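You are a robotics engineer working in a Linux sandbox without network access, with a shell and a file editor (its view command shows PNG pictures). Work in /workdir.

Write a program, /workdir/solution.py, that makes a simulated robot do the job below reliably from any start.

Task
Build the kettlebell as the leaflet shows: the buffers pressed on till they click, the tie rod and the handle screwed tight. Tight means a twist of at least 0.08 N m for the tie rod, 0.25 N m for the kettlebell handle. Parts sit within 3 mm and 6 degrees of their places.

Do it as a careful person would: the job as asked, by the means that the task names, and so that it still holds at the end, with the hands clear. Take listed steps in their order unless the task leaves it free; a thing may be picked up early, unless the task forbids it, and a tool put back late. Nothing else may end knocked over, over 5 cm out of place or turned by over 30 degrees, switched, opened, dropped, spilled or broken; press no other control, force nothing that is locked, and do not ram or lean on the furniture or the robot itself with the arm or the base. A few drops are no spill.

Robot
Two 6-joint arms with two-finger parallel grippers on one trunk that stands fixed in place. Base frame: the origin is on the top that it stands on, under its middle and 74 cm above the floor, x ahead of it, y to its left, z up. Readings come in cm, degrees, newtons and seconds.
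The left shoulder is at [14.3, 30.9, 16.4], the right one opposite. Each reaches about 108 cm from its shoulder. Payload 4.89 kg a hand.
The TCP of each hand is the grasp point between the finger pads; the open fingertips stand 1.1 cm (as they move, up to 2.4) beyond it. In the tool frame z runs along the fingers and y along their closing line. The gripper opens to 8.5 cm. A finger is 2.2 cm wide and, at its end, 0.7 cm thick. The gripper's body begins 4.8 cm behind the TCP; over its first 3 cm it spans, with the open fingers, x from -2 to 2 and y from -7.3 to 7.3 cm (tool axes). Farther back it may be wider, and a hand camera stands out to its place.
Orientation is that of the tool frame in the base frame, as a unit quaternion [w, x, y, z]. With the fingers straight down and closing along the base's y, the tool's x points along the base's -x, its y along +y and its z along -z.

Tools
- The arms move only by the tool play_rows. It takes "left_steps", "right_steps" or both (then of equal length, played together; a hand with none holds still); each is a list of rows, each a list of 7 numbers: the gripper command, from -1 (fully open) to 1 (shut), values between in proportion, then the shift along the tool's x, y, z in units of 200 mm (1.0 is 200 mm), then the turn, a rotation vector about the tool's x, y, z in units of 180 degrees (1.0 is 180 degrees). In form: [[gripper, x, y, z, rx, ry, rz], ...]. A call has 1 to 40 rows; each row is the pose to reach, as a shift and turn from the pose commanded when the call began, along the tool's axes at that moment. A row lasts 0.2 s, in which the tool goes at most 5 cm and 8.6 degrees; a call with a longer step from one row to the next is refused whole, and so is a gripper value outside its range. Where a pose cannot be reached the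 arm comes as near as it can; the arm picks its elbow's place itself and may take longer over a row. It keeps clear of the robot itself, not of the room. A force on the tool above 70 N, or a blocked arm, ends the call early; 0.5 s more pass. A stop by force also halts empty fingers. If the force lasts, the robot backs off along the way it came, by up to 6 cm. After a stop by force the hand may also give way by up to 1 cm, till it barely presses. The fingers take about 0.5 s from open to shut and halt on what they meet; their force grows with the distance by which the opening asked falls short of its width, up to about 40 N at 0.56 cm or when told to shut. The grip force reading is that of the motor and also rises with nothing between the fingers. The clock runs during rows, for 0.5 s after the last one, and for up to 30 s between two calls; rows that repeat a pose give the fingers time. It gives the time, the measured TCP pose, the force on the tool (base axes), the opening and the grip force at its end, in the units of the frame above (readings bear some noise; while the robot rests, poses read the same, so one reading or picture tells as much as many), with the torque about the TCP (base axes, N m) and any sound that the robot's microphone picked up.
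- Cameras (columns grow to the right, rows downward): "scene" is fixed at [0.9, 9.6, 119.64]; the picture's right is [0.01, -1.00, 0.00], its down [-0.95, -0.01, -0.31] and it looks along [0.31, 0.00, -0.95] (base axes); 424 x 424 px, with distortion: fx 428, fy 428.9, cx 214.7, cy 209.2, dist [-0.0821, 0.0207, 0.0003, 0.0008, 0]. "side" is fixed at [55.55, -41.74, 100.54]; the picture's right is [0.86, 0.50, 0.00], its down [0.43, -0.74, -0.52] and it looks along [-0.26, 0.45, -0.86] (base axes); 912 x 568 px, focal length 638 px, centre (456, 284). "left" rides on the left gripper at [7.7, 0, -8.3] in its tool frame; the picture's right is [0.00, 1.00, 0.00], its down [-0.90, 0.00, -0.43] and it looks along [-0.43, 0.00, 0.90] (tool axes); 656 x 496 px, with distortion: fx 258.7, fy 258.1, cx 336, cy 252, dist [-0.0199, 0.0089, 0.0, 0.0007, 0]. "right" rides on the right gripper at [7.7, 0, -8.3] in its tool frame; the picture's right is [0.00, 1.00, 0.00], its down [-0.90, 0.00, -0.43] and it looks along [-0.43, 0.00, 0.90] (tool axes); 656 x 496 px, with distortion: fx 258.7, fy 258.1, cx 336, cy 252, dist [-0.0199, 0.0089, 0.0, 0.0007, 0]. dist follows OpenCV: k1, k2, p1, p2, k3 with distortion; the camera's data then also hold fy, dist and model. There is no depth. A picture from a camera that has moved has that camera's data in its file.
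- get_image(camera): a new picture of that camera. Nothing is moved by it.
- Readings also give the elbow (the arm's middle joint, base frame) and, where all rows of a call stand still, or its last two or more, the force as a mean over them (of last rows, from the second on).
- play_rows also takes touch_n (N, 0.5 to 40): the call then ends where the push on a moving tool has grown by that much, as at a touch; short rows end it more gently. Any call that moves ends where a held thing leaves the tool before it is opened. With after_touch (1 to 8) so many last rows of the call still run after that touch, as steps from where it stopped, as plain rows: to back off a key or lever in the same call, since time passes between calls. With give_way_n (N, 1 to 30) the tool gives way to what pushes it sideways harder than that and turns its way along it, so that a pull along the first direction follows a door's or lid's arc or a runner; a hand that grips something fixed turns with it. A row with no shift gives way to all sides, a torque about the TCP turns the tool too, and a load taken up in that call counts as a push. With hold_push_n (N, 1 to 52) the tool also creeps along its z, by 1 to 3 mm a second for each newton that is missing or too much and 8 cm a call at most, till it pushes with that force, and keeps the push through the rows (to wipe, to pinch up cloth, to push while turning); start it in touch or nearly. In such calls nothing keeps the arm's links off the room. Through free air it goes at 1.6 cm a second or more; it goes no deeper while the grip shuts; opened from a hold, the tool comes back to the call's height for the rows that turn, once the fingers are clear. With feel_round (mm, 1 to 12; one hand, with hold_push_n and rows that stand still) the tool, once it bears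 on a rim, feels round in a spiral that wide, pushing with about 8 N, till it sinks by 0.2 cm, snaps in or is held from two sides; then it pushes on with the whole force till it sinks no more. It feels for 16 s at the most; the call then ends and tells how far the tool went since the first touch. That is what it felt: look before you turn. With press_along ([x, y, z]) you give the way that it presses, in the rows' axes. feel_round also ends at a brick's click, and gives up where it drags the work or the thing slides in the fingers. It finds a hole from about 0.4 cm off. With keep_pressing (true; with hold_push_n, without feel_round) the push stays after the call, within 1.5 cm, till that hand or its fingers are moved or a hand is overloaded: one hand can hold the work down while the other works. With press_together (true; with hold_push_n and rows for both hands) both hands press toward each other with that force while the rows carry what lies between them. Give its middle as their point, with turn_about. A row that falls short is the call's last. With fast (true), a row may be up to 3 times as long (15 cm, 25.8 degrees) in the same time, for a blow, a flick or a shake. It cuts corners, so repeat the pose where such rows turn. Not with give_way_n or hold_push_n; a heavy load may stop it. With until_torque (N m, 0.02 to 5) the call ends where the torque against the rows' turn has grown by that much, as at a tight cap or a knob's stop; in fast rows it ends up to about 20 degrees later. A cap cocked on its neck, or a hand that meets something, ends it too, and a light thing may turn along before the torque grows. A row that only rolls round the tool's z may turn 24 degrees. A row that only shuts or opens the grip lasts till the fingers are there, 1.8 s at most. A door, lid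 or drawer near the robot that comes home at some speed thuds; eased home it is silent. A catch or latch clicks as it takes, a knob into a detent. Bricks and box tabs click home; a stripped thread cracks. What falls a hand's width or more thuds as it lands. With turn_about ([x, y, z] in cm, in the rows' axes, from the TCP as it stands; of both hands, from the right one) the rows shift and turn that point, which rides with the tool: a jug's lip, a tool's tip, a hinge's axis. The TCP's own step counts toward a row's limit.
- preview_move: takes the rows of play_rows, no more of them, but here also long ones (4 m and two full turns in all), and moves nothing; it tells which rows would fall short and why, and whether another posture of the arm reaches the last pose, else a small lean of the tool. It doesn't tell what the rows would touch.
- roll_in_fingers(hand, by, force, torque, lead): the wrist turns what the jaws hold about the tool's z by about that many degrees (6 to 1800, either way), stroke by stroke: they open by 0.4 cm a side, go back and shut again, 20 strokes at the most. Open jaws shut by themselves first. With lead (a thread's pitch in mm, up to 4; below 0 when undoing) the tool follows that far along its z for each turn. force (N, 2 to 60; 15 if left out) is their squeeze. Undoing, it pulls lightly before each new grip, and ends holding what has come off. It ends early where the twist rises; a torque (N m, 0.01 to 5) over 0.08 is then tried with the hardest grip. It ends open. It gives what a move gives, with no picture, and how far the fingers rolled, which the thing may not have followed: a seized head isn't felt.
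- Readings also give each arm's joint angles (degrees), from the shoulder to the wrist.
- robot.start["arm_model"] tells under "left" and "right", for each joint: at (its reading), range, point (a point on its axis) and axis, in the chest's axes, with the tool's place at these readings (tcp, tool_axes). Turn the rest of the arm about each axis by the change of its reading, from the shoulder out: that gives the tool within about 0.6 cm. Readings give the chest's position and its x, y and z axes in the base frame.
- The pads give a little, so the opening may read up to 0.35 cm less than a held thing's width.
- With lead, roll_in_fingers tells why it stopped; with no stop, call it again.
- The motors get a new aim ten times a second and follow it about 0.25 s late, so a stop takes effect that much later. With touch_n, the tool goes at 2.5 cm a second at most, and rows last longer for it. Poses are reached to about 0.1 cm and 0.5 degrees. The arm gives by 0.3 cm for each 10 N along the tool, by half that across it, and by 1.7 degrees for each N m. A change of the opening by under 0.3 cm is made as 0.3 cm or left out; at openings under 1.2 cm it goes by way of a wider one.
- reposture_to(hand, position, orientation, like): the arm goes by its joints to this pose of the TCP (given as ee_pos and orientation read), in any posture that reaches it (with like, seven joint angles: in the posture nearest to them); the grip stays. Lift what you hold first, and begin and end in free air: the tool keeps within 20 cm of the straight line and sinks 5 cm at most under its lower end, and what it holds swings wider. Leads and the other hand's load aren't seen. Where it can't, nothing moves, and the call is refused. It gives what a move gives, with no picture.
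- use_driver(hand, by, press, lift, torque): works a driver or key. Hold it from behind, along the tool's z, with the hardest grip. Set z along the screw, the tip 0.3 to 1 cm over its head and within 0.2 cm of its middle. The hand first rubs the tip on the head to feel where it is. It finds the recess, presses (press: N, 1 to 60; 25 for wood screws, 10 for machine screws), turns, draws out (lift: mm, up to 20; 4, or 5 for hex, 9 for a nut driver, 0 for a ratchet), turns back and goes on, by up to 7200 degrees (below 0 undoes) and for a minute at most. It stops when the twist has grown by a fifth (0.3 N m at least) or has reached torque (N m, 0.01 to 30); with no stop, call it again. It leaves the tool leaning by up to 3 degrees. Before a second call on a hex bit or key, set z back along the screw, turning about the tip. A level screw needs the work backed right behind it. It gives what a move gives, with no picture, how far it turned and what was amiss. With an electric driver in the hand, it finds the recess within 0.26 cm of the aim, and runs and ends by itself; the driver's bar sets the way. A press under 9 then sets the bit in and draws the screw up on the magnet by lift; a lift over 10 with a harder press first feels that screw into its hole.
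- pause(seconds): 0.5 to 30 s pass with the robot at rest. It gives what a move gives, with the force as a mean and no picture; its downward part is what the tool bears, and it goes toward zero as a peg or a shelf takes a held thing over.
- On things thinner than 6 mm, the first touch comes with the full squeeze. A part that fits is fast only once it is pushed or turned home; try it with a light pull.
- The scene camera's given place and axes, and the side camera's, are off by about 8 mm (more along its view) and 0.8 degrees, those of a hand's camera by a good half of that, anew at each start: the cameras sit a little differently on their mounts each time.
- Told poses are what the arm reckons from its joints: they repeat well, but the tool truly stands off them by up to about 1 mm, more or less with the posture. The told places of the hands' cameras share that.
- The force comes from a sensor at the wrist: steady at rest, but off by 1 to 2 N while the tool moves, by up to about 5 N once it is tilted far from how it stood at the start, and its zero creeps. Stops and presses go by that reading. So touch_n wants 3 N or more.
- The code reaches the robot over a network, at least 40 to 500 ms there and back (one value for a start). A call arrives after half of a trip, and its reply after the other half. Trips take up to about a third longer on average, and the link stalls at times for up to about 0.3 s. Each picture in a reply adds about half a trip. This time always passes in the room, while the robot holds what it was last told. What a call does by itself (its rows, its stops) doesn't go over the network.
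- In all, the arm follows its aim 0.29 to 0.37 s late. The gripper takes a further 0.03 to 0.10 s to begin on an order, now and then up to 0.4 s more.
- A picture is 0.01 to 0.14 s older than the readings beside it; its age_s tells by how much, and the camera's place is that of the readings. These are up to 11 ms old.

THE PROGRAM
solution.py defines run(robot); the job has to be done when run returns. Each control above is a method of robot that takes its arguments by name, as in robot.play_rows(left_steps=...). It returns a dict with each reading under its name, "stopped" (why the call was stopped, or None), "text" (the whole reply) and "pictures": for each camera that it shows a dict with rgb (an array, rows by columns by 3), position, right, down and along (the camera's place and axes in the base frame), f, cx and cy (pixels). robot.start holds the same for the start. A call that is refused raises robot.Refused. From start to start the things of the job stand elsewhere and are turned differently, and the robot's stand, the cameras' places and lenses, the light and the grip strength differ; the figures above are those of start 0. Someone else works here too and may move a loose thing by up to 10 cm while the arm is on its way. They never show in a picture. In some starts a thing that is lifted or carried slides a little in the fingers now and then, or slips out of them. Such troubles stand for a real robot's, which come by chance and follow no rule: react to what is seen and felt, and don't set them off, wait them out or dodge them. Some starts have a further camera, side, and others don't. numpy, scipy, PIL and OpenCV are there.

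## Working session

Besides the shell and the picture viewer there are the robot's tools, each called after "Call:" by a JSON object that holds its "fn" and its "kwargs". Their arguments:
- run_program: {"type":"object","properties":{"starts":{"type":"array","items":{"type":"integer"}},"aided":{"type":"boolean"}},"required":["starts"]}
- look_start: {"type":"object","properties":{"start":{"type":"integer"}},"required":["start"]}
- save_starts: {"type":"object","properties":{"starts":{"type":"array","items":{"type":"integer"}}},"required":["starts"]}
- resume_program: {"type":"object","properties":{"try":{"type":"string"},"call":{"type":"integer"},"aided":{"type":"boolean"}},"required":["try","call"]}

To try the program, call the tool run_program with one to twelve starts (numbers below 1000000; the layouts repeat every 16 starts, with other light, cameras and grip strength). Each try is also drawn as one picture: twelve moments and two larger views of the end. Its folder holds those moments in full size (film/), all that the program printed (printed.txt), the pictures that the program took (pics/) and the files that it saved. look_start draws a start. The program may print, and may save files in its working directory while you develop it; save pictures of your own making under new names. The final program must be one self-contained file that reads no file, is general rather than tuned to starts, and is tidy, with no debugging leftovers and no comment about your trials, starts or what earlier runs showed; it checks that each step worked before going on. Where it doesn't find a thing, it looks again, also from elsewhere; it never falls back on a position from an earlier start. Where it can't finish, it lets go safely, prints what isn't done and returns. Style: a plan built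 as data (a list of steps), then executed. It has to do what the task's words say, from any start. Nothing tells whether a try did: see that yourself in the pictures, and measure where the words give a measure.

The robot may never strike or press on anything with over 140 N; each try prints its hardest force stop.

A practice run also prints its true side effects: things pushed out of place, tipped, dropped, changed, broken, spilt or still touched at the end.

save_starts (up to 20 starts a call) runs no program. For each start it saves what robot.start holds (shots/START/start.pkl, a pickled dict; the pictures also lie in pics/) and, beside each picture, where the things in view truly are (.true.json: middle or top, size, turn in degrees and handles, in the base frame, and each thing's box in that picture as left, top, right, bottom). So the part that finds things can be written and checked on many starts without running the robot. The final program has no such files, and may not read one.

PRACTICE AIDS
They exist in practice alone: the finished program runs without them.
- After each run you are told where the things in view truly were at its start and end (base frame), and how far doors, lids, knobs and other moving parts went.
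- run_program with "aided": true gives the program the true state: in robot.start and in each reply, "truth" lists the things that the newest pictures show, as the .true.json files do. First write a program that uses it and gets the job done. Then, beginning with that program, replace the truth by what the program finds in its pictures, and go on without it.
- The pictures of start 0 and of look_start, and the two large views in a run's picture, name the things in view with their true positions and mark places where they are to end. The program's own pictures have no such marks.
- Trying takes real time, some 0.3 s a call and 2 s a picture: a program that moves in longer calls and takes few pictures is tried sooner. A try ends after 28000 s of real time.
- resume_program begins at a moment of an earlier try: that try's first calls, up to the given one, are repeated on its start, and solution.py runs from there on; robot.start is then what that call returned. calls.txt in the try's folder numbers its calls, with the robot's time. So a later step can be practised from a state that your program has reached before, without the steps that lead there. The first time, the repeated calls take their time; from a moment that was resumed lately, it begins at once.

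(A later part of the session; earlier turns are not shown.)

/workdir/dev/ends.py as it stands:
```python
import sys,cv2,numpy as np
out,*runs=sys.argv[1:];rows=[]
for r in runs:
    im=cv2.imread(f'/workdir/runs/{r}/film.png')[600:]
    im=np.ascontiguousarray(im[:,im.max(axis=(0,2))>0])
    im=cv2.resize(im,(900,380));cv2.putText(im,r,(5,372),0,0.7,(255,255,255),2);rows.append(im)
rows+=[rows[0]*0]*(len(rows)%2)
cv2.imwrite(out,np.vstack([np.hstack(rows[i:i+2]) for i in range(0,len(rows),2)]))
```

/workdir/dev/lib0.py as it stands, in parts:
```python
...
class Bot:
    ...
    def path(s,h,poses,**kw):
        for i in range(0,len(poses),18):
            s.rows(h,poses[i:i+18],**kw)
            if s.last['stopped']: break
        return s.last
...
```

View /workdir/dev/ends_052.png

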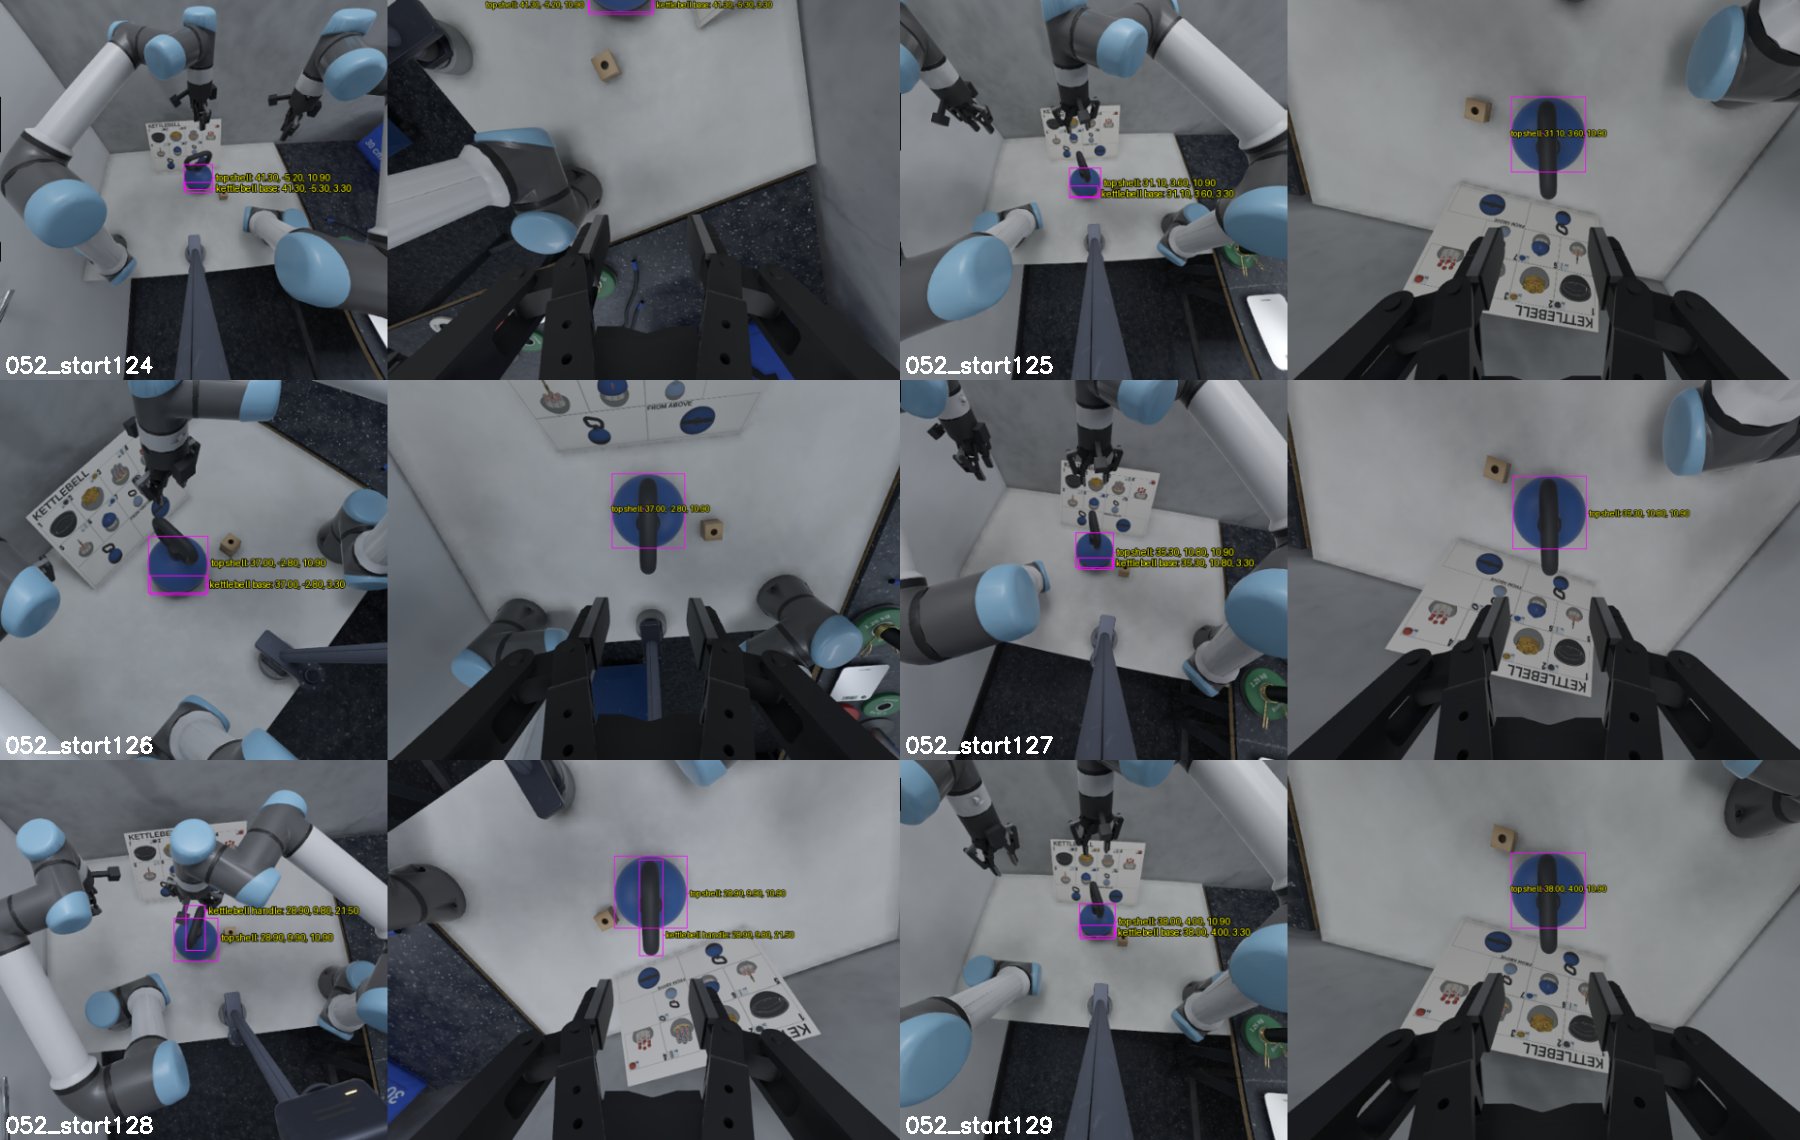

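Call:
{"fn": "run_program", "kwargs": {"starts": [130,131,132,133,134,135]}}

```text
start 130: the program ran to its end; ended at 1330 s after 608 calls; force stops 0; side effects: none; picture: runs/053_start130/film.png
truly, at the start (base frame, cm): kettlebell base middle [34.6, -6.9, 3.3], turned -93.0 degrees; weight carrier middle [32.8, 16.5, 2.8], turned 108.0 degrees; steel weight middle [29.1, 36.5, 3.8], turned -127.0 degrees; steel weight middle [13.9, 27.8, 3.8], turned 76.0 degrees; steel weight middle [21.3, 24.0, 3.8], turned -135.0 degrees; steel weight middle [20.1, -1.6, 3.8], turned 68.0 degrees; steel weight middle [23.0, 42.5, 3.8], turned 79.0 degrees; steel weight middle [43.9, 46.9, 3.8], turned 1.0 degrees; top shell middle [32.2, -32.0, 5.0], turned 93.0 degrees; rubber buffer middle [14.1, 5.9, 0.6], turned 112.0 degrees; rubber buffer middle [23.0, 5.8, 0.6], turned 180.0 degrees; rubber buffer middle [12.3, -13.7, 0.6], turned -140.0 degrees; rubber buffer middle [11.5, -2.4, 0.6], turned 10.0 degrees; rubber buffer middle [4.8, -23.3, 0.6], turned 127.0 degrees; rubber buffer middle [30.8, -18.6, 0.6], turned 83.0 degrees; tie rod middle [25.5, -18.5, 8.2], turned -90.0 degrees
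truly, at the end (base frame, cm): kettlebell base middle [34.6, -6.9, 3.3], turned -93.0 degrees; weight carrier middle [34.5, -6.9, 5.2], turned 87.0 degrees; steel weight middle [31.1, -4.6, 6.2], turned -70.0 degrees; steel weight middle [30.9, -8.7, 6.2], turned -51.0 degrees; steel weight middle [34.8, -2.8, 6.2], turned -137.0 degrees; steel weight middle [38.2, -5.0, 6.2], turned -30.0 degrees; steel weight middle [34.4, -11.0, 6.2], turned 123.0 degrees; top shell middle [34.6, -6.8, 10.9], turned -176.0 degrees; rubber buffer middle [30.9, -8.7, 9.9], turned 154.0 degrees; rubber buffer middle [38.2, -5.0, 9.9], turned -125.0 degrees; rubber buffer middle [34.8, -2.8, 9.9], turned -80.0 degrees; rubber buffer middle [34.4, -11.0, 9.9], turned 62.0 degrees; rubber buffer middle [31.1, -4.6, 9.9], turned -179.0 degrees; rubber buffer middle [38.0, -9.1, 9.9], turned 16.0 degrees; tie rod middle [34.6, -6.9, 9.2], turned -121.0 degrees; kettlebell handle middle [34.6, -6.9, 21.5], turned 108.0 degrees
Trying again: the fingers missed the carrier
The kettlebell is built.

start 131: the program ran to its end; ended at 1215 s after 594 calls; force stops 0; side effects: none; picture: runs/053_start131/film.png
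truly, at the start (base frame, cm): kettlebell base middle [36.9, -6.6, 3.3], turned -93.0 degrees; weight carrier middle [36.1, 12.5, 2.8], turned -19.0 degrees; steel weight middle [25.5, 31.3, 3.8], turned -64.0 degrees; steel weight middle [19.2, -0.6, 3.8], turned 114.0 degrees; steel weight middle [25.2, 46.7, 3.8], turned 55.0 degrees; steel weight middle [9.4, -6.2, 3.8], turned -149.0 degrees; steel weight middle [23.4, 23.4, 3.8], turned 44.0 degrees; steel weight middle [45.8, 33.3, 3.8], turned -57.0 degrees; top shell middle [41.5, -30.0, 5.0], turned -90.0 degrees; rubber buffer middle [16.6, -16.4, 0.6], turned -67.0 degrees; rubber buffer middle [17.2, -22.5, 0.6], turned -66.0 degrees; rubber buffer middle [17.7, -27.8, 0.6], turned -113.0 degrees; rubber buffer middle [22.8, -20.0, 0.6], turned -2.0 degrees; rubber buffer middle [24.5, -12.0, 0.6], turned 179.0 degrees; rubber buffer middle [28.9, -30.4, 0.6], turned -154.0 degrees; tie rod middle [30.5, -18.5, 8.2], turned -90.0 degrees
truly, at the end (base frame, cm): kettlebell base middle [36.9, -6.6, 3.3], turned -93.0 degrees; weight carrier middle [36.9, -6.6, 5.2], turned -32.0 degrees; steel weight middle [33.5, -4.5, 6.2], turned -7.0 degrees; steel weight middle [40.6, -4.8, 6.2], turned -165.0 degrees; steel weight middle [40.4, -8.9, 6.2], turned -22.0 degrees; steel weight middle [36.7, -10.7, 6.2], turned -78.0 degrees; steel weight middle [37.2, -2.6, 6.2], turned -48.0 degrees; steel weight middle [33.3, -8.5, 6.2], turned -121.0 degrees; top shell middle [36.8, -6.6, 10.9], turned -93.0 degrees; rubber buffer middle [40.6, -4.8, 9.9], turned -37.0 degrees; rubber buffer middle [33.3, -8.5, 9.9], turned 6.0 degrees; rubber buffer middle [33.5, -4.5, 9.9], turned -161.0 degrees; rubber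 buffer middle [36.7, -10.7, 9.9], turned 40.0 degrees; rubber buffer middle [40.4, -8.9, 9.9], turned -124.0 degrees; tie rod middle [36.9, -6.6, 9.2], turned -71.0 degrees; kettlebell handle middle [36.9, -6.6, 21.5], turned 119.0 degrees
The kettlebell is built.

start 132: the program ran to its end; ended at 1397 s after 540 calls; force stops 0; side effects: none; picture: runs/053_start132/film.png
truly, at the start (base frame, cm): kettlebell base middle [39.9, 8.2, 3.3], turned -98.0 degrees; weight carrier middle [29.0, 40.7, 2.8], turned 97.0 degrees; steel weight middle [52.3, 40.6, 3.8], turned -36.0 degrees; steel weight middle [18.6, 28.0, 3.8], turned 150.0 degrees; steel weight middle [37.9, 54.7, 3.8], turned 38.0 degrees; steel weight middle [52.8, 52.6, 3.8], turned -158.0 degrees; steel weight middle [26.5, 14.2, 3.8], turned 142.0 degrees; steel weight middle [24.7, 2.1, 3.8], turned -12.0 degrees; top shell middle [33.7, -17.9, 5.0], turned -178.0 degrees; rubber buffer middle [3.5, 7.5, 0.6], turned 101.0 degrees; rubber buffer middle [14.9, -14.5, 0.6], turned 179.0 degrees; rubber buffer middle [46.0, -4.8, 0.6], turned -124.0 degrees; rubber buffer middle [27.9, 28.7, 0.6], turned -86.0 degrees; rubber buffer middle [14.6, 5.6, 0.6], turned 166.0 degrees; rubber buffer middle [19.4, -21.9, 0.6], turned 176.0 degrees; tie rod middle [30.5, -3.5, 8.2], turned -90.0 degrees
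truly, at the end (base frame, cm): kettlebell base middle [40.0, 8.3, 3.3], turned -99.0 degrees; weight carrier middle [40.1, 8.3, 5.2], turned 82.0 degrees; steel weight middle [36.9, 10.9, 6.2], turned -26.0 degrees; steel weight middle [40.6, 12.3, 6.2], turned 143.0 degrees; steel weight middle [39.5, 4.3, 6.2], turned 29.0 degrees; steel weight middle [36.3, 6.8, 6.2], turned 75.0 degrees; steel weight middle [43.9, 9.8, 6.2], turned 45.0 degrees; steel weight middle [43.3, 5.7, 6.2], turned -45.0 degrees; top shell middle [40.0, 8.2, 10.9], turned 143.0 degrees; rubber buffer middle [40.6, 12.3, 9.9], turned 172.0 degrees; rubber buffer middle [39.5, 4.3, 9.9], turned -86.0 degrees; rubber buffer middle [43.9, 9.8, 9.9], turned -33.0 degrees; rubber buffer middle [36.3, 6.8, 9.9], turned -153.0 degrees; rubber buffer middle [36.9, 10.9, 9.9], turned -102.0 degrees; tie rod middle [40.0, 8.3, 9.2], turned -102.0 degrees; kettlebell handle middle [40.0, 8.3, 21.5], turned -157.0 degrees
The kettlebell is built.

start 133: the program ran to its end; ended at 1292 s after 544 calls; force stops 0; side effects: none; picture: runs/053_start133/film.png
truly, at the start (base frame, cm): kettlebell base middle [34.8, -2.5, 3.3], turned -2.0 degrees; weight carrier middle [38.3, 18.0, 2.8], turned 16.0 degrees; steel weight middle [52.5, 32.8, 3.8], turned 100.0 degrees; steel weight middle [17.5, 6.4, 3.8], turned 102.0 degrees; steel weight middle [46.2, 49.1, 3.8], turned -21.0 degrees; steel weight middle [38.9, 43.7, 3.8], turned 102.0 degrees; steel weight middle [34.3, 35.2, 3.8], turned 171.0 degrees; steel weight middle [23.0, -22.0, 3.8], turned -112.0 degrees; top shell middle [41.5, -25.0, 5.0], turned -90.0 degrees; rubber buffer middle [15.6, 26.3, 0.6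], turned 89.0 degrees; rubber buffer middle [5.5, 8.2, 0.6], turned 7.0 degrees; rubber buffer middle [22.4, -1.3, 0.6], turned 103.0 degrees; rubber buffer middle [15.6, -25.0, 0.6], turned -134.0 degrees; rubber buffer middle [19.2, -9.2, 0.6], turned 112.0 degrees; rubber buffer middle [23.3, -34.7, 0.6], turned -79.0 degrees; tie rod middle [30.5, -13.5, 8.2], turned -90.0 degrees
truly, at the end (base frame, cm): kettlebell base middle [34.9, -2.5, 3.3], turned -2.0 degrees; weight carrier middle [34.8, -2.5, 5.2], turned -2.0 degrees; steel weight middle [37.0, 0.9, 6.2], turned -19.0 degrees; steel weight middle [32.9, 1.1, 6.2], turned 134.0 degrees; steel weight middle [36.8, -6.1, 6.2], turned -64.0 degrees; steel weight middle [32.7, -6.0, 6.2], turned 71.0 degrees; steel weight middle [30.8, -2.4, 6.2], turned 79.0 degrees; steel weight middle [39.0, -2.7, 6.2], turned -21.0 degrees; top shell middle [34.8, -2.5, 10.9], turned -92.0 degrees; rubber buffer middle [32.9, 1.1, 9.9], turned 101.0 degrees; rubber buffer middle [32.7, -6.0, 9.9], turned 44.0 degrees; rubber buffer middle [37.0, 0.9, 9.9], turned 180.0 degrees; rubber buffer middle [39.0, -2.7, 9.9], turned -174.0 degrees; rubber buffer middle [30.8, -2.4, 9.9], turned -67.0 degrees; tie rod middle [34.9, -2.5, 9.2], turned -105.0 degrees; kettlebell handle middle [34.9, -2.5, 21.5], turned -75.0 degrees
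The kettlebell is built.

start 134: the program ran to its end; ended at 1242 s after 596 calls; force stops 0; side effects: none; picture: runs/053_start134/film.png
truly, at the start (base frame, cm): kettlebell base middle [29.4, -7.2, 3.3], turned -91.0 degrees; weight carrier middle [31.6, 10.6, 2.8], turned -180.0 degrees; steel weight middle [18.6, 38.9, 3.8], turned -122.0 degrees; steel weight middle [11.4, -4.4, 3.8], turned -88.0 degrees; steel weight middle [47.5, 22.3, 3.8], turned 156.0 degrees; steel weight middle [21.7, 24.2, 3.8], turned -64.0 degrees; steel weight middle [10.6, 29.3, 3.8], turned -113.0 degrees; steel weight middle [18.0, 9.0, 3.8], turned 160.0 degrees; top shell middle [36.5, -30.0, 5.0], turned -90.0 degrees; rubber buffer middle [9.1, 8.7, 0.6], turned 61.0 degrees; rubber buffer middle [18.2, -20.6, 0.6], turned 51.0 degrees; rubber buffer middle [17.8, -5.4, 0.6], turned -167.0 degrees; rubber buffer middle [0.1, -19.8, 0.6], turned 54.0 degrees; rubber buffer middle [17.9, -25.7, 0.6], turned -141.0 degrees; rubber buffer middle [5.9, -19.2, 0.6], turned -77.0 degrees; tie rod middle [25.5, -18.5, 8.2], turned -90.0 degrees
truly, at the end (base frame, cm): kettlebell base middle [29.4, -7.2, 3.3], turned -91.0 degrees; weight carrier middle [29.4, -7.2, 5.2], turned 150.0 degrees; steel weight middle [32.9, -9.3, 6.2], turned 151.0 degrees; steel weight middle [25.9, -9.2, 6.2], turned -102.0 degrees; steel weight middle [25.9, -5.1, 6.2], turned 140.0 degrees; steel weight middle [29.5, -3.1, 6.2], turned -59.0 degrees; steel weight middle [29.4, -11.3, 6.2], turned -49.0 degrees; steel weight middle [33.0, -5.2, 6.2], turned 99.0 degrees; top shell middle [29.5, -7.2, 10.9], turned -91.0 degrees; rubber buffer middle [29.4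, -11.3, 9.9], turned 59.0 degrees; rubber buffer middle [25.9, -9.2, 9.9], turned -49.0 degrees; rubber buffer middle [29.5, -3.1, 9.9], turned -88.0 degrees; tie rod middle [29.4, -7.2, 9.2], turned -86.0 degrees; kettlebell handle middle [29.4, -7.2, 21.5], turned 105.0 degrees
The kettlebell is built.

start 135: the program ran to its end; ended at 1458 s after 583 calls; force stops 0; side effects: none; picture: runs/053_start135/film.png
truly, at the start (base frame, cm): kettlebell base middle [27.6, -5.6, 3.3], turned -85.0 degrees; weight carrier middle [26.2, 19.1, 2.8], turned -170.0 degrees; steel weight middle [20.7, 30.6, 3.8], turned -20.0 degrees; steel weight middle [11.6, 27.7, 3.8], turned -93.0 degrees; steel weight middle [33.4, 7.0, 3.8], turned 179.0 degrees; steel weight middle [51.7, 21.9, 3.8], turned 155.0 degrees; steel weight middle [47.6, 36.8, 3.8], turned 75.0 degrees; steel weight middle [9.6, 7.7, 3.8], turned 160.0 degrees; top shell middle [35.4, -30.6, 5.0], turned -96.0 degrees; rubber buffer middle [15.4, 8.0, 0.6], turned -166.0 degrees; rubber buffer middle [41.2, -17.0, 0.6], turned -167.0 degrees; rubber buffer middle [8.6, 17.7, 0.6], turned -77.0 degrees; rubber buffer middle [41.2, -0.8, 0.6], turned -152.0 degrees; rubber buffer middle [1.4, -12.9, 0.6], turned 147.0 degrees; rubber buffer middle [23.1, -35.8, 0.6], turned -66.0 degrees; tie rod middle [25.5, -18.5, 8.2], turned -90.0 degrees
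truly, at the end (base frame, cm): kettlebell base middle [27.6, -5.6, 3.3], turned -85.0 degrees; weight carrier middle [27.6, -5.5, 5.2], turned 155.0 degrees; steel weight middle [27.3, -1.5, 6.2], turned -27.0 degrees; steel weight middle [31.4, -7.3, 6.2], turned 169.0 degrees; steel weight middle [31.0, -3.2, 6.2], turned 95.0 degrees; steel weight middle [23.9, -3.8, 6.2], turned 153.0 degrees; top shell middle [27.7, -5.6, 10.9], turned -91.0 degrees; rubber buffer middle [31.0, -3.2, 9.9], turned -130.0 degrees; rubber buffer middle [23.9, -3.8, 9.9], turned -135.0 degrees; rubber buffer middle [27.3, -1.5, 9.9], turned -24.0 degrees; rubber buffer middle [28.0, -9.6, 9.9], turned -117.0 degrees; rubber buffer middle [24.3, -7.8, 9.9], turned 55.0 degrees; tie rod middle [27.6, -5.6, 9.2], turned -34.0 degrees; kettlebell handle middle [27.6, -5.6, 21.5], turned 112.0 degrees
Trying again: the fingers missed the buffer
The kettlebell is built.
```

```bash
cd /workdir && python3 dev/ends.py dev/ends_053.png 053_start130 053_start131 053_start132 053_start133 053_start134 053_start135; ls runs/053_start134/pics | grep png | tr '\n' ' '; echo; grep -n "roll_in" runs/053_start134/calls.txt | head; cat dev/pj.py; cat runs/053_start134/pics/$(ls runs/053_start134/pics | grep json | tail -1)
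```

```text
000_left.png 000_right.png 000_scene.png 000_side.png 003_right.png 006_right.png 008_right.png 011_right.png 013_right.png 017_right.png 021_right.png 024_right.png 026_right.png 029_right.png 031_right.png 033_right.png 036_right.png 041_left.png 044_left.png 048_left.png 052_left.png 054_left.png 060_left.png 063_left.png 066_left.png 068_left.png 070_left.png 073_left.png 078_left.png 082_left.png 087_left.png 091_left.png 103_right.png 107_right.png 112_right.png 116_right.png 127_right.png 131_right.png 136_right.png 139_right.png 149_left.png 153_left.png 160_left.png 163_left.png 174_right.png 178_right.png 184_right.png 187_right.png 198_right.png 202_right.png 216_right.png 219_right.png 226_right.png 229_right.png 240_right.png 243_right.png 256_right.png 260_right.png 266_right.png 269_right.png 281_left.png 285_left.png 290_left.png 293_left.png 312_left.png 315_left.png 321_left.png 324_left.png 345_left.png 349_left.png 354_left.png 357_left.png 374_left.png 377_left.png 390_left.png 393_left.png 399_left.png 402_left.png 422_right.png 426_right.png 438_right.png 441_right.png 446_right.png 450_right.png 467_right.png 470_right.png 482_right.png 485_right.png 491_right.png 494_right.png 510_right.png 514_right.png 519_right.png 522_right.png 541_right.png 544_right.png 549_right.png 552_right.png 560_right.png 564_right.png 567_right.png 574_right.png 575_left.png 584_left.png 587_right.png 590_right.png 
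481:481 917.6 s roll_in_fingers
482:482 986.4 s roll_in_fingers
483:483 1007.9 s roll_in_fingers
from off import *
import json,os
def from_pics(run,mounts):
    """Views of a try without logs, from its pictures and their camera data."""
    out={}
    for f in sorted(glob.glob(f'/workdir/runs/{run}/pics/*t.json'),key=lambda f:int(os.path.basename(f).split('_')[0])):
        n,h=os.path.basename(f)[:-5].split('_');out[int(n)]=(f,h)
    def get(n):
        f,h=out[n];p=json.load(open(f));p['rgb']=cv2.imread(f[:-4]+'png')[:,:,::-1]
        tool=cam_pose(p)@NOM.inverse();q=joints_for(h,tool)
        v=View(p,h,{h:tool},mounts).behind(np.vstack([MAST,arm_balls(h,q,np.vstack([PALM,finger_balls(8.5)]))[0]]));v.name=f'{n}{h[0]}';return v
    return out,get
{"position": [33.61, -28.3, 34.45], "right": [-0.9821, -0.1884, -0.0013], "down": [-0.0487, 0.2468, 0.9678], "along": [-0.1821, 0.9506, -0.2515], "f": 258.7, "cx": 336.0, "cy": 252.0, "fy": 258.1, "dist": [-0.0199, 0.0089, 0.0, 0.0007, 0], "model": "radial", "age_s": 0.032}
```

View /workdir/dev/ends_053.png

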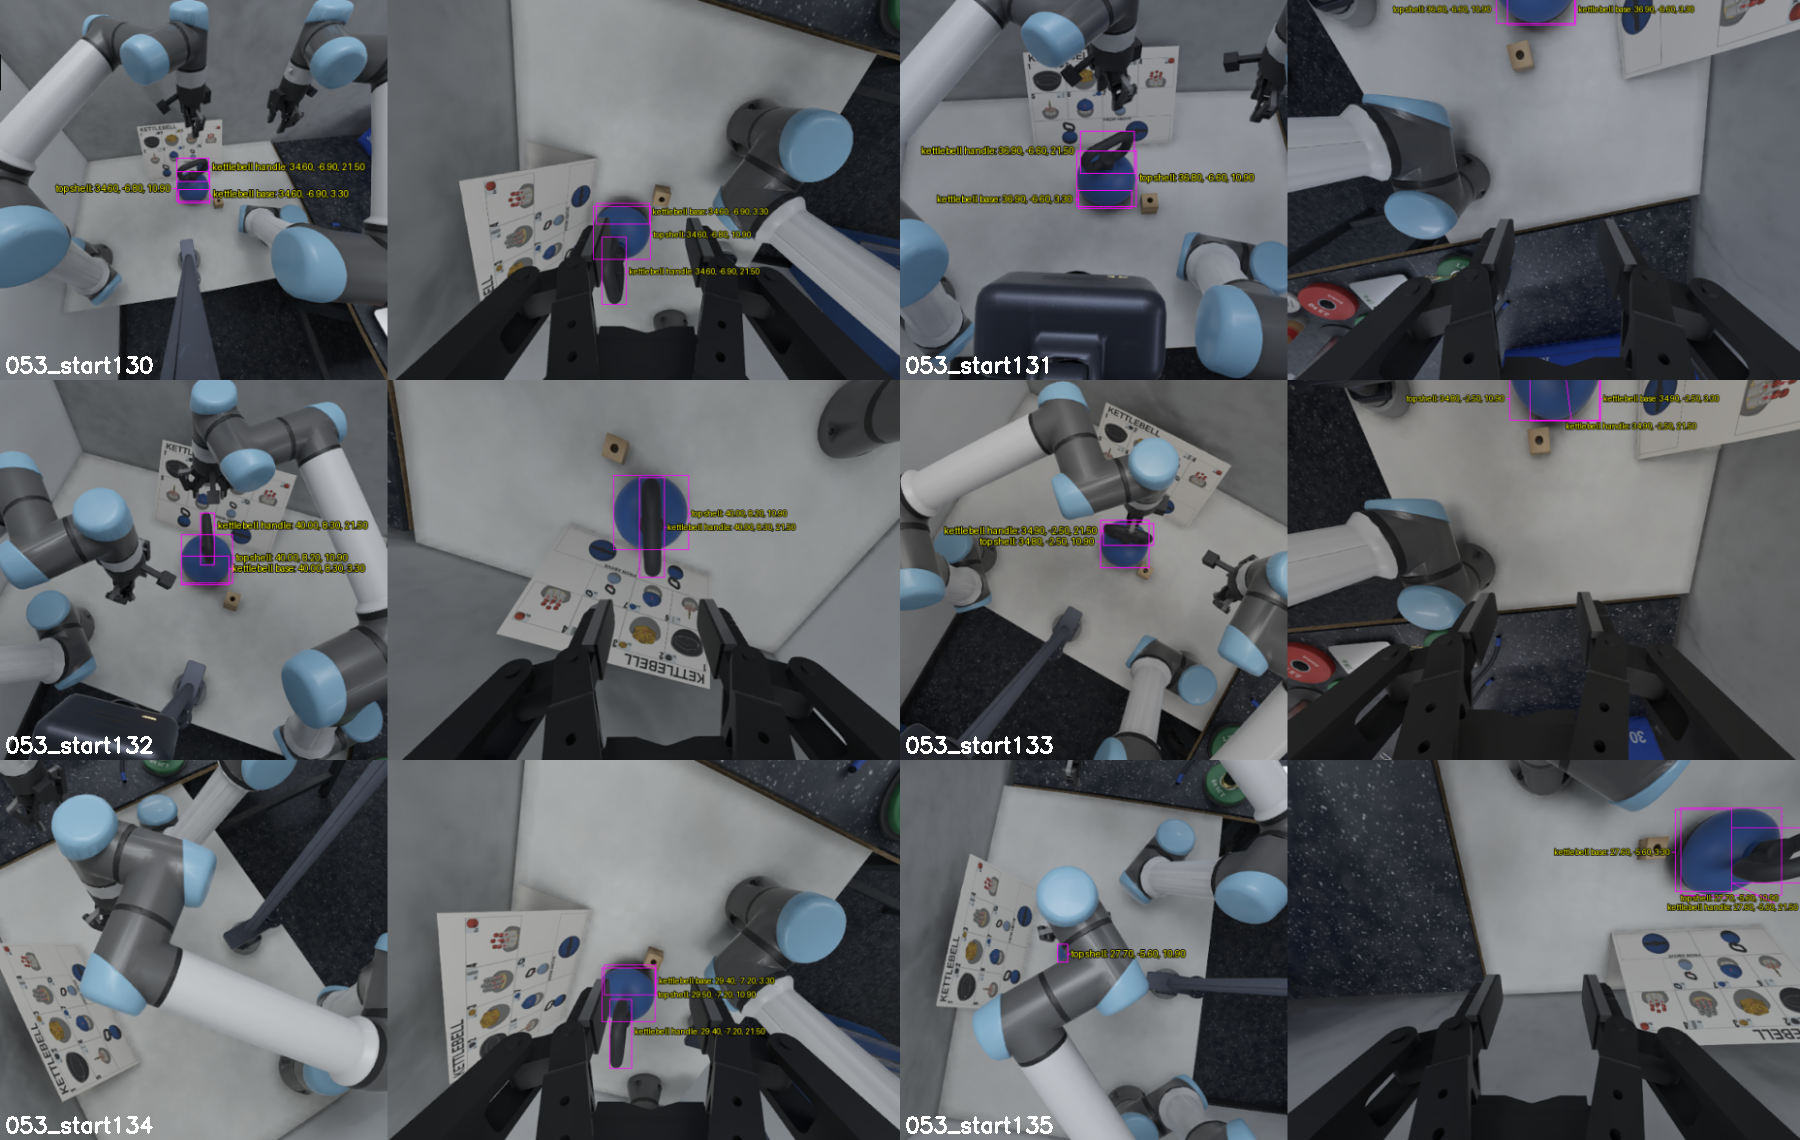

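```bash
cd /workdir && sed -n '520,1100p' src/p4.py
```

```text
        """The ways to bring the held part to this rest on the table, or the tie rod into its block."""
        kind, grip = self.held[hand].kind, self.held[hand].pose.inverse()
        level = 0 if abs(grip.R[2, 1]) > 0.7 else -bearing(grip.R[:, 1])
        to_block = kind is ROD and rest.lean < 10
        spots = [(self.block.p, 0)] if to_block else self.free_spots(kind, self.arms.pose(hand).p, wanted)
        centred = rest.shifted(-(rest @ kind.middle) * [1, 1, 0])
        for (spot, cost), yaw, roll in itertools.product(spots, range(0, 360, 30), (0, 180)):
            part = upright(spot, yaw) @ centred @ upright(0 * Z, level + roll)
            tool = part @ grip
            drop = max(0, 0.2 - tool.p[2] - lowest_corner(tool.R, self.arms.opening(hand)))
            tool = tool.raised(drop)
            way = self.mover.way(hand, [tool.raised(CARRY_HEIGHT), tool, *approach(tool)[::-1]], opening,
                                 cost=cost / 2, purpose=Thing(kind, part))
            if way and drop < (1.3 if kind is BUFFER else 0.8):
                yield replace(way, merit=way.merit - 5 * self.awkwardness(way.purpose))

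    def put_down(self, hand, wanted=()):
        """Sets the held part down, upright if that can be done; the tie rod is rather laid down.
        A part that touches too early at two places hangs lower than it did, and is let go there."""
        arms, kind = self.arms, self.held[hand].kind
        opening = min(arms.opening(hand) + MANNERS[kind].play, FULL_OPENING)
        rests = [rest for rest, _ in kind.rests][::-1 if kind is ROD else 1]
        rests += [kind.flip] if self.held[hand].pose.lean < 45 else []
        ways = (self.mover.enter(self.ways_to_put(hand, rest, opening, wanted)) for rest in rests)
        way = next(filter(None, ways), None)
        if way is None:
            raise Setback(f"there is no place to put the {kind.name} down")
        tool, place = way.poses[1], way.purpose.middle
        early = arms.line(hand, tool.raised(6 if kind is ROD else 2), step=2, touch_n=8)
        if not early:
            arms.line(hand, tool.raised(-0.15), step=0.3, touch_n=4, free=False)
        elif self.bumped is not self.held[hand]:
            self.bumped = self.held[hand]
            self.phantoms.append(place)
            raise Setback(f"there is no room for the {kind.name}", place)
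        arms.jaws(hand, opening)
        self.unhold(hand)
        self.loose.append(way.purpose)
        arms.move(hand, way.poses[-1], step=2.5)
        if early:
            self.drops.append(place)
            raise Setback(f"the {kind.name} had sagged in the fingers", place)

    def fetch(self, kind):
        """Returns a hand that holds such a part. What has to be taken askew, or is in the way,
        is first set down at a better place."""
        for _ in range(8):
            for hand, held in list(self.held.items()):
                if held.kind is kind and ready(held):
                    return hand
                self.put_down(hand, [thing for thing in self.loose if thing.kind is kind is not held.kind])
            things = [thing for thing in self.loose if thing.kind is kind]
            things = list(filter(self.over_base, things)) or things
            if not things:
                raise Setback(f"no {kind.name} is in sight", [self.base.p, *self.drops][-1])
            if not (self.pick(things) or self.pick(list(self.in_the_way(things))) or self.shove(things)):
                self.misses.clear()
                raise Setback(f"the {kind.name} is out of reach", things[0].middle)
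        raise Setback(f"the {kind.name} cannot be taken from above")

    # ------------------------------------------------------------ building in

    def bring(self, kind, foot, yaws, mark=None):
        """Fetches a part and holds it over its seat, with the fingers at one of these yaws on the
        base. A mark is the outline round the seat that the part has to meet. Returns hand and seat."""
        manner, hand = MANNERS[kind], self.fetch(kind)
        grip = self.held[hand].pose.inverse()
        spin = 0 if kind is CARRIER else bearing(grip.R[:, 1])

        def way_in(yaw):
            tool = self.base @ upright(foot, yaw - spin) @ grip
            above = tool.raised(manner.hover)
            poses = [above.shifted(manner.aside * np.cross(tool.R[:, 1], Z)), above, tool]
            return self.mover.way(hand, poses, manner.width + manner.release, [BASE], purpose=yaw - spin)

        way = self.mover.enter(map(way_in, yaws))
        self.balked = None if way else hand
        if way is None:
            raise NoWay(f"the seat of the {kind.name} is out of reach")
        view = self.look(hand)
        self.refind_base(self.on_assembly(view))
        base = self.base
        if mark:
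            pose, sure = fit([self.on_assembly(view)], mark, base, (0.1, 0.1, 0, 0, 0, 0), (3, 2, 1.5))
            base = pose if sure > 0.3 and pose.gap(base)[0] < 0.3 else base
        self.measure_grip(hand, [view])
        seat = base @ upright(foot, way.purpose)
        self.arms.move(hand, self.tool_for(hand, seat.raised(manner.hover)))
        return hand, seat

    def feel_round(self, hand, force):
        down = (-Z @ self.arms.aim[hand].R).tolist()
        self.arms.play(hand, [self.arms.aim[hand]] * 2, hold_push_n=force, feel_round=4, press_along=down)

    def lower(self, hand, seat, force, tolerance):
        """Lowers the held part till it rests on its seat, feeling round where it catches."""
        arms, kind = self.arms, self.held[hand].kind
        entry, beyond = seat.raised(MANNERS[kind].entry + 0.6), seat.raised(-0.8)
        arms.move(hand, self.tool_for(hand, entry), step=2, touch_n=8)
        for _ in range(3):
            self.measure_grip(hand, [self.look(hand)])
            arms.move(hand, self.tool_for(hand, entry))
            touched = arms.line(hand, self.tool_for(hand, beyond), step=0.4, touch_n=force, free=False)
            if touched and self.height(hand, seat) > tolerance:
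                self.feel_round(hand, force + 4)
            if touched and abs(self.height(hand, seat)) <= tolerance:
                return
            arms.move(hand, self.tool_for(hand, entry), step=2)
        raise Setback(f"the {kind.name} does not go into its seat")

    def let_go(self, hand, foot, yaw=0):
        """Leaves the held part in the assembly."""
        kind = self.held[hand].kind
        self.arms.jaws(hand, MANNERS[kind].width + MANNERS[kind].release)
        self.unhold(hand)
        self.built.append(Thing(kind, upright(foot, yaw)))

    def insert(self, kind, foot, yaws, force, tolerance, mark=None):
        if not self.filled(kind, foot):
            hand, seat = self.bring(kind, foot, yaws, mark)
            self.lower(hand, seat, force, tolerance)
            self.let_go(hand, foot)
            self.arms.move(hand, approach(self.arms.aim[hand], 7)[0], step=2.5)

    def insert_carrier(self):
        self.insert(CARRIER, MANNERS[CARRIER].seat * Z, range(0, 360, 60), 6, 0.35)

    def insert_weight(self, k):
        lift = MANNERS[WEIGHT].seat * Z
        holes = joined(*(moved(HOLE, seat) for seat in SEATS if not self.filled(WEIGHT, seat)), TUBE_TOP)
        self.insert(WEIGHT, SEATS[k] + lift, (60 * k, 60 * k + 180), 6, 0.45, moved(holes, lift))

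    def insert_rod(self):
        tube = moved(TUBE_TOP, MANNERS[CARRIER].seat * Z)
        self.insert(ROD, MANNERS[ROD].seat * Z, range(0, 360, 30), 5, 0.5, tube)

    def probe(self, hand, seats, high, low, force):
        """Lowers the held part from one height to another over these seats in turn, till it gets
        down without a touch; returns that seat."""
        arms = self.arms
        for seat in seats:
            above, below = (self.tool_for(hand, seat.raised(height)) for height in (high, low))
            arms.line(hand, above, step=0.4, free=False)
            if not arms.line(hand, below, step=0.2, touch_n=force, free=False):
                return seat
        arms.line(hand, above, step=0.4, free=False)
        raise Setback(f"the {self.held[hand].kind.name} does not go into its seat")

    def close_shell(self):
        """Held, the shell can wedge in the base. So it is left to sink home once its lip is in."""
        arms, manner, hole = self.arms, MANNERS[SHELL], Pose(9.85 * Z)
        if self.count(SHELL):
            return
        hand, seat = self.bring(SHELL, manner.seat * Z, range(0, 360, 30))
        arms.move(hand, self.tool_for(hand, seat.raised(manner.entry + 0.6)), step=2, touch_n=8)
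        self.measure_grip(hand, [self.look(hand)])
        seat = self.probe(hand, [seat.shifted(0.12 * each) for each in NEAR_BY], manner.entry, 1.2, 10)
        swung = [seat @ hole @ Pose(0 * Z, turn(0.5 * each)) @ hole.inverse() for each in NEAR_BY]
        self.probe(hand, swung, 1.2, 0.33, 4)
        self.let_go(hand, manner.seat * Z)
        arms.rise(hand, 5)
        seen, sure = fit([self.look(hand)], SHELL.outline, seat.raised(0.2), (0.1, 0.1, 0.3, 1, 1, 0))
        if sure < 0.4 or (seen @ hole).p[2] - (seat @ hole).p[2] > 0.27:
            self.built.pop()
            self.loose.append(Thing(SHELL, seen))
            raise Setback("the shell is not down on the base")

    def push_on(self, buffer):
        """Pushes on a buffer with shut fingers, harder and harder till it clicks."""
        arms, place = self.arms, self.base @ buffer.pose.p + (1.2 + fingertip(0)) * Z
        tops = [downward(place, self.base.yaw + yaw) for yaw in range(0, 360, 30)]
        way = self.mover.enter(self.mover.way(hand, [top.raised(6), top], 0.1, [BASE])
                               for hand in HANDS for top in tops)
        if way is None:
            raise NoWay("a buffer is out of reach")
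        hand, (above, top) = way.hand, way.poses
        arms.jaws(hand, 0)
        arms.move(hand, top.raised(1.5))
        arms.line(hand, top.raised(-0.5), step=0.2, touch_n=4, free=False)
        start, resting, clicks = arms.aim[hand], arms.force(hand)[2], arms.clicks
        for depth in np.arange(0.7, 3.6, 0.3):
            if arms.clicks > clicks or arms.force(hand)[2] - resting > BUFFER_PUSH:
                break
            arms.line(hand, start.raised(-depth), step=0.3, free=False)
        arms.move(hand, above, step=2.5)

    def press_buffer(self, k):
        pin = moved(WEIGHT_TOP, SEATS[k] + MANNERS[WEIGHT].seat * Z)
        self.insert(BUFFER, SEATS[k] + MANNERS[BUFFER].seat * Z, (60 * k, 60 * k + 180), 4, 0.42, pin)
        newest_first = [part for part in self.built[::-1] if part.kind is BUFFER]
        for buffer in newest_first:
            if self.arms.clicks <= k:
                self.push_on(buffer)
        if self.arms.clicks <= k:
            self.built.remove(newest_first[0])
            raise Setback("the buffer did not click", self.base.p)

    def screw_rod(self):
        arms, rod = self.arms, self.built[-1]
        opening = MANNERS[ROD].width + MANNERS[ROD].play

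        def way_to(hand, yaw):
            tool = self.base @ rod.pose @ top_grip(ROD, yaw)
            way = self.mover.way(hand, [tool.raised(7), tool], opening, [BASE])
            return way and replace(way, merit=way.merit - abs(joints_for(hand, tool)[5]) / 60)

        way = self.mover.enter(way_to(hand, yaw) for hand in HANDS for yaw in range(0, 360, 30))
        if way is None:
            raise NoWay("the tie rod is out of reach")
        hand = way.hand
        arms.jaws(hand, opening)
        arms.move(hand, way.poses[1], step=2, touch_n=5)
        for _ in range(6):
            angle, tight = arms.roll(hand, by=1080, force=15, torque=ROD_TWIST, lead=10 * PITCH)
            self.screwed[ROD] += angle
            if tight:
                break
        arms.jaws(hand, opening)
        arms.rise(hand, 7)
        self.check_screwed(ROD, tight)

    def check_screwed(self, kind, tight):
        if not tight:
            raise Stuck(f"the {kind.name} does not get tight")
        if self.screwed[kind] < LEAST_TURN:
            raise Stuck(f"the {kind.name} jams on its thread")

    def meeting(self, giver, x, y, z, yaw, end):
        """The giver's way to a place where the other hand can take the handle's top bar, or None."""
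        mover, boss, bar = self.mover, self.held[giver].pose.inverse(), top_grip(HANDLE, end)
        offer = Pose((x, y, z), about(2, yaw + 180 * (giver == "right")) @ about(0, 45))
        ways = [mover.way(hand, approach(offer @ grip, 7), BAR_OPENING, purpose=grip)
                for hand, grip in ((giver, boss), (OTHER[giver], bar))]
        if not all(ways):
            return None
        giving, taking = (mover.balls(way.hand, joints_for(way.hand, way.poses[-1]), BAR_OPENING)
                          for way in ways)
        if ball_gaps(giving, taking[0])[0] < 1:
            return None
        return mover.way(giver, [offer @ boss], cost=z / 10 - sum(way.merit for way in ways), purpose=ways)

    def hand_over(self, giver):
        """Passes the handle, held by its boss, to the other hand, which takes its top bar."""
        arms, mover, taker = self.arms, self.mover, OTHER[giver]
        places = itertools.product((28, 38), range(-30, 31, 12), (14, 24), (-30, 0, 30), (0, 180))
        arms.jaws(taker, BAR_OPENING)
        for way in best_of(self.meeting(giver, *place) for place in places):
            giving, taking = way.purpose
            if mover.enter([way]) and mover.enter([taking], past=True):
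                break
        else:
            raise NoWay("the hands cannot meet")
        self.measure_grip(giver, [self.look(giver), self.look(taker)])
        above, *_, at = approach(arms.pose(giver) @ self.held[giver].pose @ taking.purpose, 7)
        arms.move(taker, above)
        arms.move(taker, at, step=2, touch_n=5)
        arms.jaws(taker, 0)
        if abs(arms.opening(taker) - MANNERS[HANDLE].width) > 0.45:
            raise Setback("the fingers missed the handle's bar")
        arms.jaws(giver, BAR_OPENING)
        self.unhold(giver)
        self.hold(taker, Thing(HANDLE, taking.purpose.inverse()))
        arms.move(giver, giving.poses[0], step=2.5)
        return taker

    def watch(self, hand, point, facing):
        """Pictures of a point under the other hand, from both sides of a direction."""
        mover, views = self.mover, []
        for side in (-1, 1):
            ways = (mover.way(hand, [gaze(point, facing + side * swing, tilt, roll, 25)])
                    for swing in (25, 45) for tilt in (-50, -40) for roll in (0, 90, 180, 270))
            if mover.enter(ways, past=True):
                views.append(self.look(hand))
        if not views:
            raise Setback("the handle cannot be watched")
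        return views

    def swing(self, hand, angle, step, **options):
        """Turns the tool about the tie rod, following the thread."""
        start = Pose(self.base.p).inverse() @ self.arms.aim[hand]
        angles = np.linspace(0, angle, math.ceil(abs(angle) / step) + 1)[1:]
        poses = [upright(self.base.p + PITCH * each / 360 * Z, each) @ start for each in angles]
        return self.arms.play(hand, poses, free=False, **options)

    def begin_stroke(self, hand, grip, yaws, height):
        """Goes over the handle's seat, at one of these yaws; returns that seat and the turn that is free."""
        def stroke(yaw, angle):
            seat = upright(self.base.p + MANNERS[HANDLE].seat * Z, yaw)
            poses = [seat.raised(height), *(seat @ upright(0 * Z, share * angle) for share in (0, 0.5, 1))]
            return self.mover.way(hand, [pose @ grip for pose in poses], BAR_OPENING, [BASE], cost=angle / 10,
                                  purpose=(seat, angle))

        way = self.mover.enter(itertools.starmap(stroke, itertools.product(yaws, (-175, -145, -100, -60))))
        if way is None:
            raise NoWay("the seat of the handle is out of reach")
        return way.purpose

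    def start_handle(self):
        arms, manner = self.arms, MANNERS[HANDLE]
        hand = self.fetch(HANDLE)
        if self.held[hand].pose.lean < 150:
            hand = self.hand_over(hand)
        facing = bearing(self.base.p - SHOULDER * MIRROR[OTHER[hand]])
        yaws = facing + np.array([70, 90, 110, 250, 270, 290])
        seat, angle = self.begin_stroke(hand, self.held[hand].pose.inverse(), yaws, manner.hover)
        self.refind_base(self.on_assembly(self.look(hand)))
        seat = upright(self.base.p + manner.seat * Z, seat.yaw)
        arms.move(hand, self.tool_for(hand, seat.raised(manner.hover)))
        views = self.watch(OTHER[hand], self.base.p + 21 * Z, facing)
        seen, _ = fit(views, self.assembly().outline, self.base, (0.2, 0.2, 0.1, 0, 0, 0))
        self.measure_grip(hand, views, seen.p - self.base.p)
        arms.move(hand, self.tool_for(hand, seat.raised(manner.entry + 0.5)))
        arms.line(hand, self.tool_for(hand, seat), step=0.25, touch_n=5, free=False)
        if self.height(hand, seat) > 0.95:
            self.feel_round(hand, 8)
        if self.height(hand, seat) > 0.95:
            arms.rise(hand, 3)
            raise Setback("the handle does not find the thread")
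        self.swing(hand, angle, 6, hold_push_n=5)
        self.let_go(hand, manner.seat * Z, arms.pose(hand).yaw - self.base.yaw)
        arms.rise(hand, 7)

    def twist_handle(self, hand):
        """One stroke from above the handle; returns whether it has come tight."""
        arms, manner, handle = self.arms, MANNERS[HANDLE], self.built[-1]
        grip, yaw = top_grip(HANDLE, 0).raised(0.3), (self.base @ handle.pose).yaw
        seat, angle = self.begin_stroke(hand, grip, (yaw, yaw + 180), 7)
        arms.move(hand, seat @ grip, step=2, touch_n=8)
        resting = arms.torque(hand)[2]
        arms.jaws(hand, 0)
        if abs(arms.opening(hand) - manner.width) > 0.45:
            raise Setback("the fingers missed the handle's bar")
        stalled = self.swing(hand, angle, 6, until_torque=0.25)
        for _ in range(9 if stalled else 0):
            if arms.torque(hand)[2] - resting > HANDLE_TWIST:
                break
            self.swing(hand, -3, 1.5)
        tight = arms.torque(hand)[2] - resting > HANDLE_TWIST
        self.screwed[HANDLE] += wrap((seat @ grip).yaw - arms.pose(hand).yaw - 90) + 90
        arms.jaws(hand, manner.width + manner.release)
        handle.pose = upright(handle.pose.p, arms.pose(hand).yaw - self.base.yaw)
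        arms.rise(hand, 7)
        if stalled and not tight:   # the whole kettlebell may have slid
            self.refind_base(self.on_assembly(self.look(hand)))
        return tight

    def tighten_handle(self):
        hand = min(HANDS, key=lambda hand: length((self.arms.pose(hand).p - self.base.p)[:2]))
        self.check_screwed(HANDLE, any(self.twist_handle(hand) for _ in range(24)))

    # ------------------------------------------------------------ when things go wrong

    def back_out(self):
        """Brings the hands back into the open; returns where a part was lost, if one was."""
        arms, place = self.arms, None
        for hand in HANDS:
            if hand in self.held and arms.opening(hand) < 0.8:
                self.unhold(hand)
                place = arms.pose(hand).p
                self.drops.append(place)
            if hand not in self.held and arms.grip[hand] == 1:
                arms.jaws(hand, min(arms.opening(hand) + 1.5, FULL_OPENING))
            if self.mover.slack(hand, arms.joints(hand))[0, -2:].min() < 0:
                arms.line(hand, approach(arms.aim[hand], 8)[0], step=2.5)
        return place

    def recover(self, setback, afresh):
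        """Clears the hands and, if something is amiss at a place, looks there. The tie rod and
        the handle are hard to put down; they stay in the hand unless they are to be taken afresh."""
        lost_at = self.back_out()
        place = setback.place if lost_at is None else lost_at
        for hand in HANDS if isinstance(setback, NoWay) else ():
            self.mover.stand_off(hand)
        for hand, thing in list(self.held.items()):
            if afresh or thing.kind not in (ROD, HANDLE):
                self.put_down(hand)
        if place is not None:
            self.look_round(place)
        elif afresh and isinstance(setback, NoWay):   # what bars the way may not truly be there
            self.survey()

    def attempt(self, action, *arguments):
        """Tries a step till it works; one that keeps failing is tried in other ways than the best."""
        setback = None
        for failures in range(ATTEMPTS):
            self.mover.whim = 2 * min(failures // 3, 2)
            try:
                if setback:
                    self.recover(setback, afresh=failures % 3 == 0)
                return action(self, *arguments)
            except (Setback, self.robot.Refused) as caught:
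                setback = caught if isinstance(caught, Setback) else Setback(caught)
                print("Trying again:", caught)
        raise Stuck(str(setback))

    def withdraw(self):
        """Puts down what is still held, and takes the hands up and away."""
        self.back_out()
        for hand in HANDS:
            if hand in self.held:
                self.put_down(hand)
            here = self.arms.pose(hand)
            if here.p[2] < 40:
                self.mover.enter([Way(hand, [here.raised(rise)], rise, None) for rise in (12, 6)], past=True)


PLAN = [
    ("find the parts", Job.survey),
    ("put the carrier into the base", Job.insert_carrier),
    *[(f"put weight {k + 1} into the carrier", Job.insert_weight, k) for k in range(6)],
    *[(f"press buffer {k + 1} on its weight", Job.press_buffer, k) for k in range(6)],
    ("stand the tie rod in the carrier", Job.insert_rod),
    ("screw the tie rod tight", Job.screw_rod),
    ("put on the top shell", Job.close_shell),
    ("start the handle on the thread", Job.start_handle),
    ("screw the handle tight", Job.tighten_handle),
    ("take the hands clear", Job.withdraw),
]


def run(robot):
    job, steps = Job(robot), list(PLAN)
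    try:
        while steps:
            job.attempt(*steps[0][1:])
            steps.pop(0)
        print("The kettlebell is built.")
    except Stuck as reason:
        print(f"Stopped: {reason}. Not done: " + "; ".join(name for name, *_ in steps))
        with contextlib.suppress(Stuck):
            job.attempt(Job.withdraw)
```

```bash
cd /workdir && cat > dev/inside.py <<'E'
import sys,glob,os,json,cv2,numpy as np
out,*runs=sys.argv[1:];tiles=[]
for r in runs:
    calls=[l.split() for l in open(f'runs/{r}/calls.txt')]
    roll=next(i for i,c in enumerate(calls) if c[-1]=='roll_in_fingers')
    n=sum(c[-1]=='get_image' for c in calls[:roll])
    fs=sorted((f for f in glob.glob(f'runs/{r}/pics/*.png') if not os.path.basename(f).startswith('000')),key=lambda f:int(os.path.basename(f).split('_')[0]))
    best=None
    for f in fs[n-6:n]:
        im=cv2.imread(f);b,g,rr=im.astype(int).transpose(2,0,1)
        m=(rr>1.9*g)&(rr>1.9*b)&(rr>50)
        k,lab,st,c=cv2.connectedComponentsWithStats(m.astype('uint8'))
        big=st[1:,4]>60
        s=(big.sum(),fs.index(f))
        if big.any() and (best is None or s>best[0]):best=(s,f,im,c[1:][big].mean(0))
    s,f,im,c=best
    x,y=int(np.clip(c[0],130,526)),int(np.clip(c[1],130,366))
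    t=cv2.resize(im[y-130:y+130,x-130:x+130],(390,390),interpolation=cv2.INTER_CUBIC)
    cv2.putText(t,f'{r[4:]} {os.path.basename(f)[:-4]} red:{s[0]}',(4,18),0,0.55,(0,255,255),2);tiles.append(t)
tiles+=[tiles[0]*0]*(-len(tiles)%4)
cv2.imwrite(out,np.vstack([np.hstack(tiles[i:i+4]) for i in range(0,len(tiles),4)]))
E
python3 dev/inside.py dev/inside_053.png $(ls runs | grep -E '^05[23]_')
```

```text
(no output)
```

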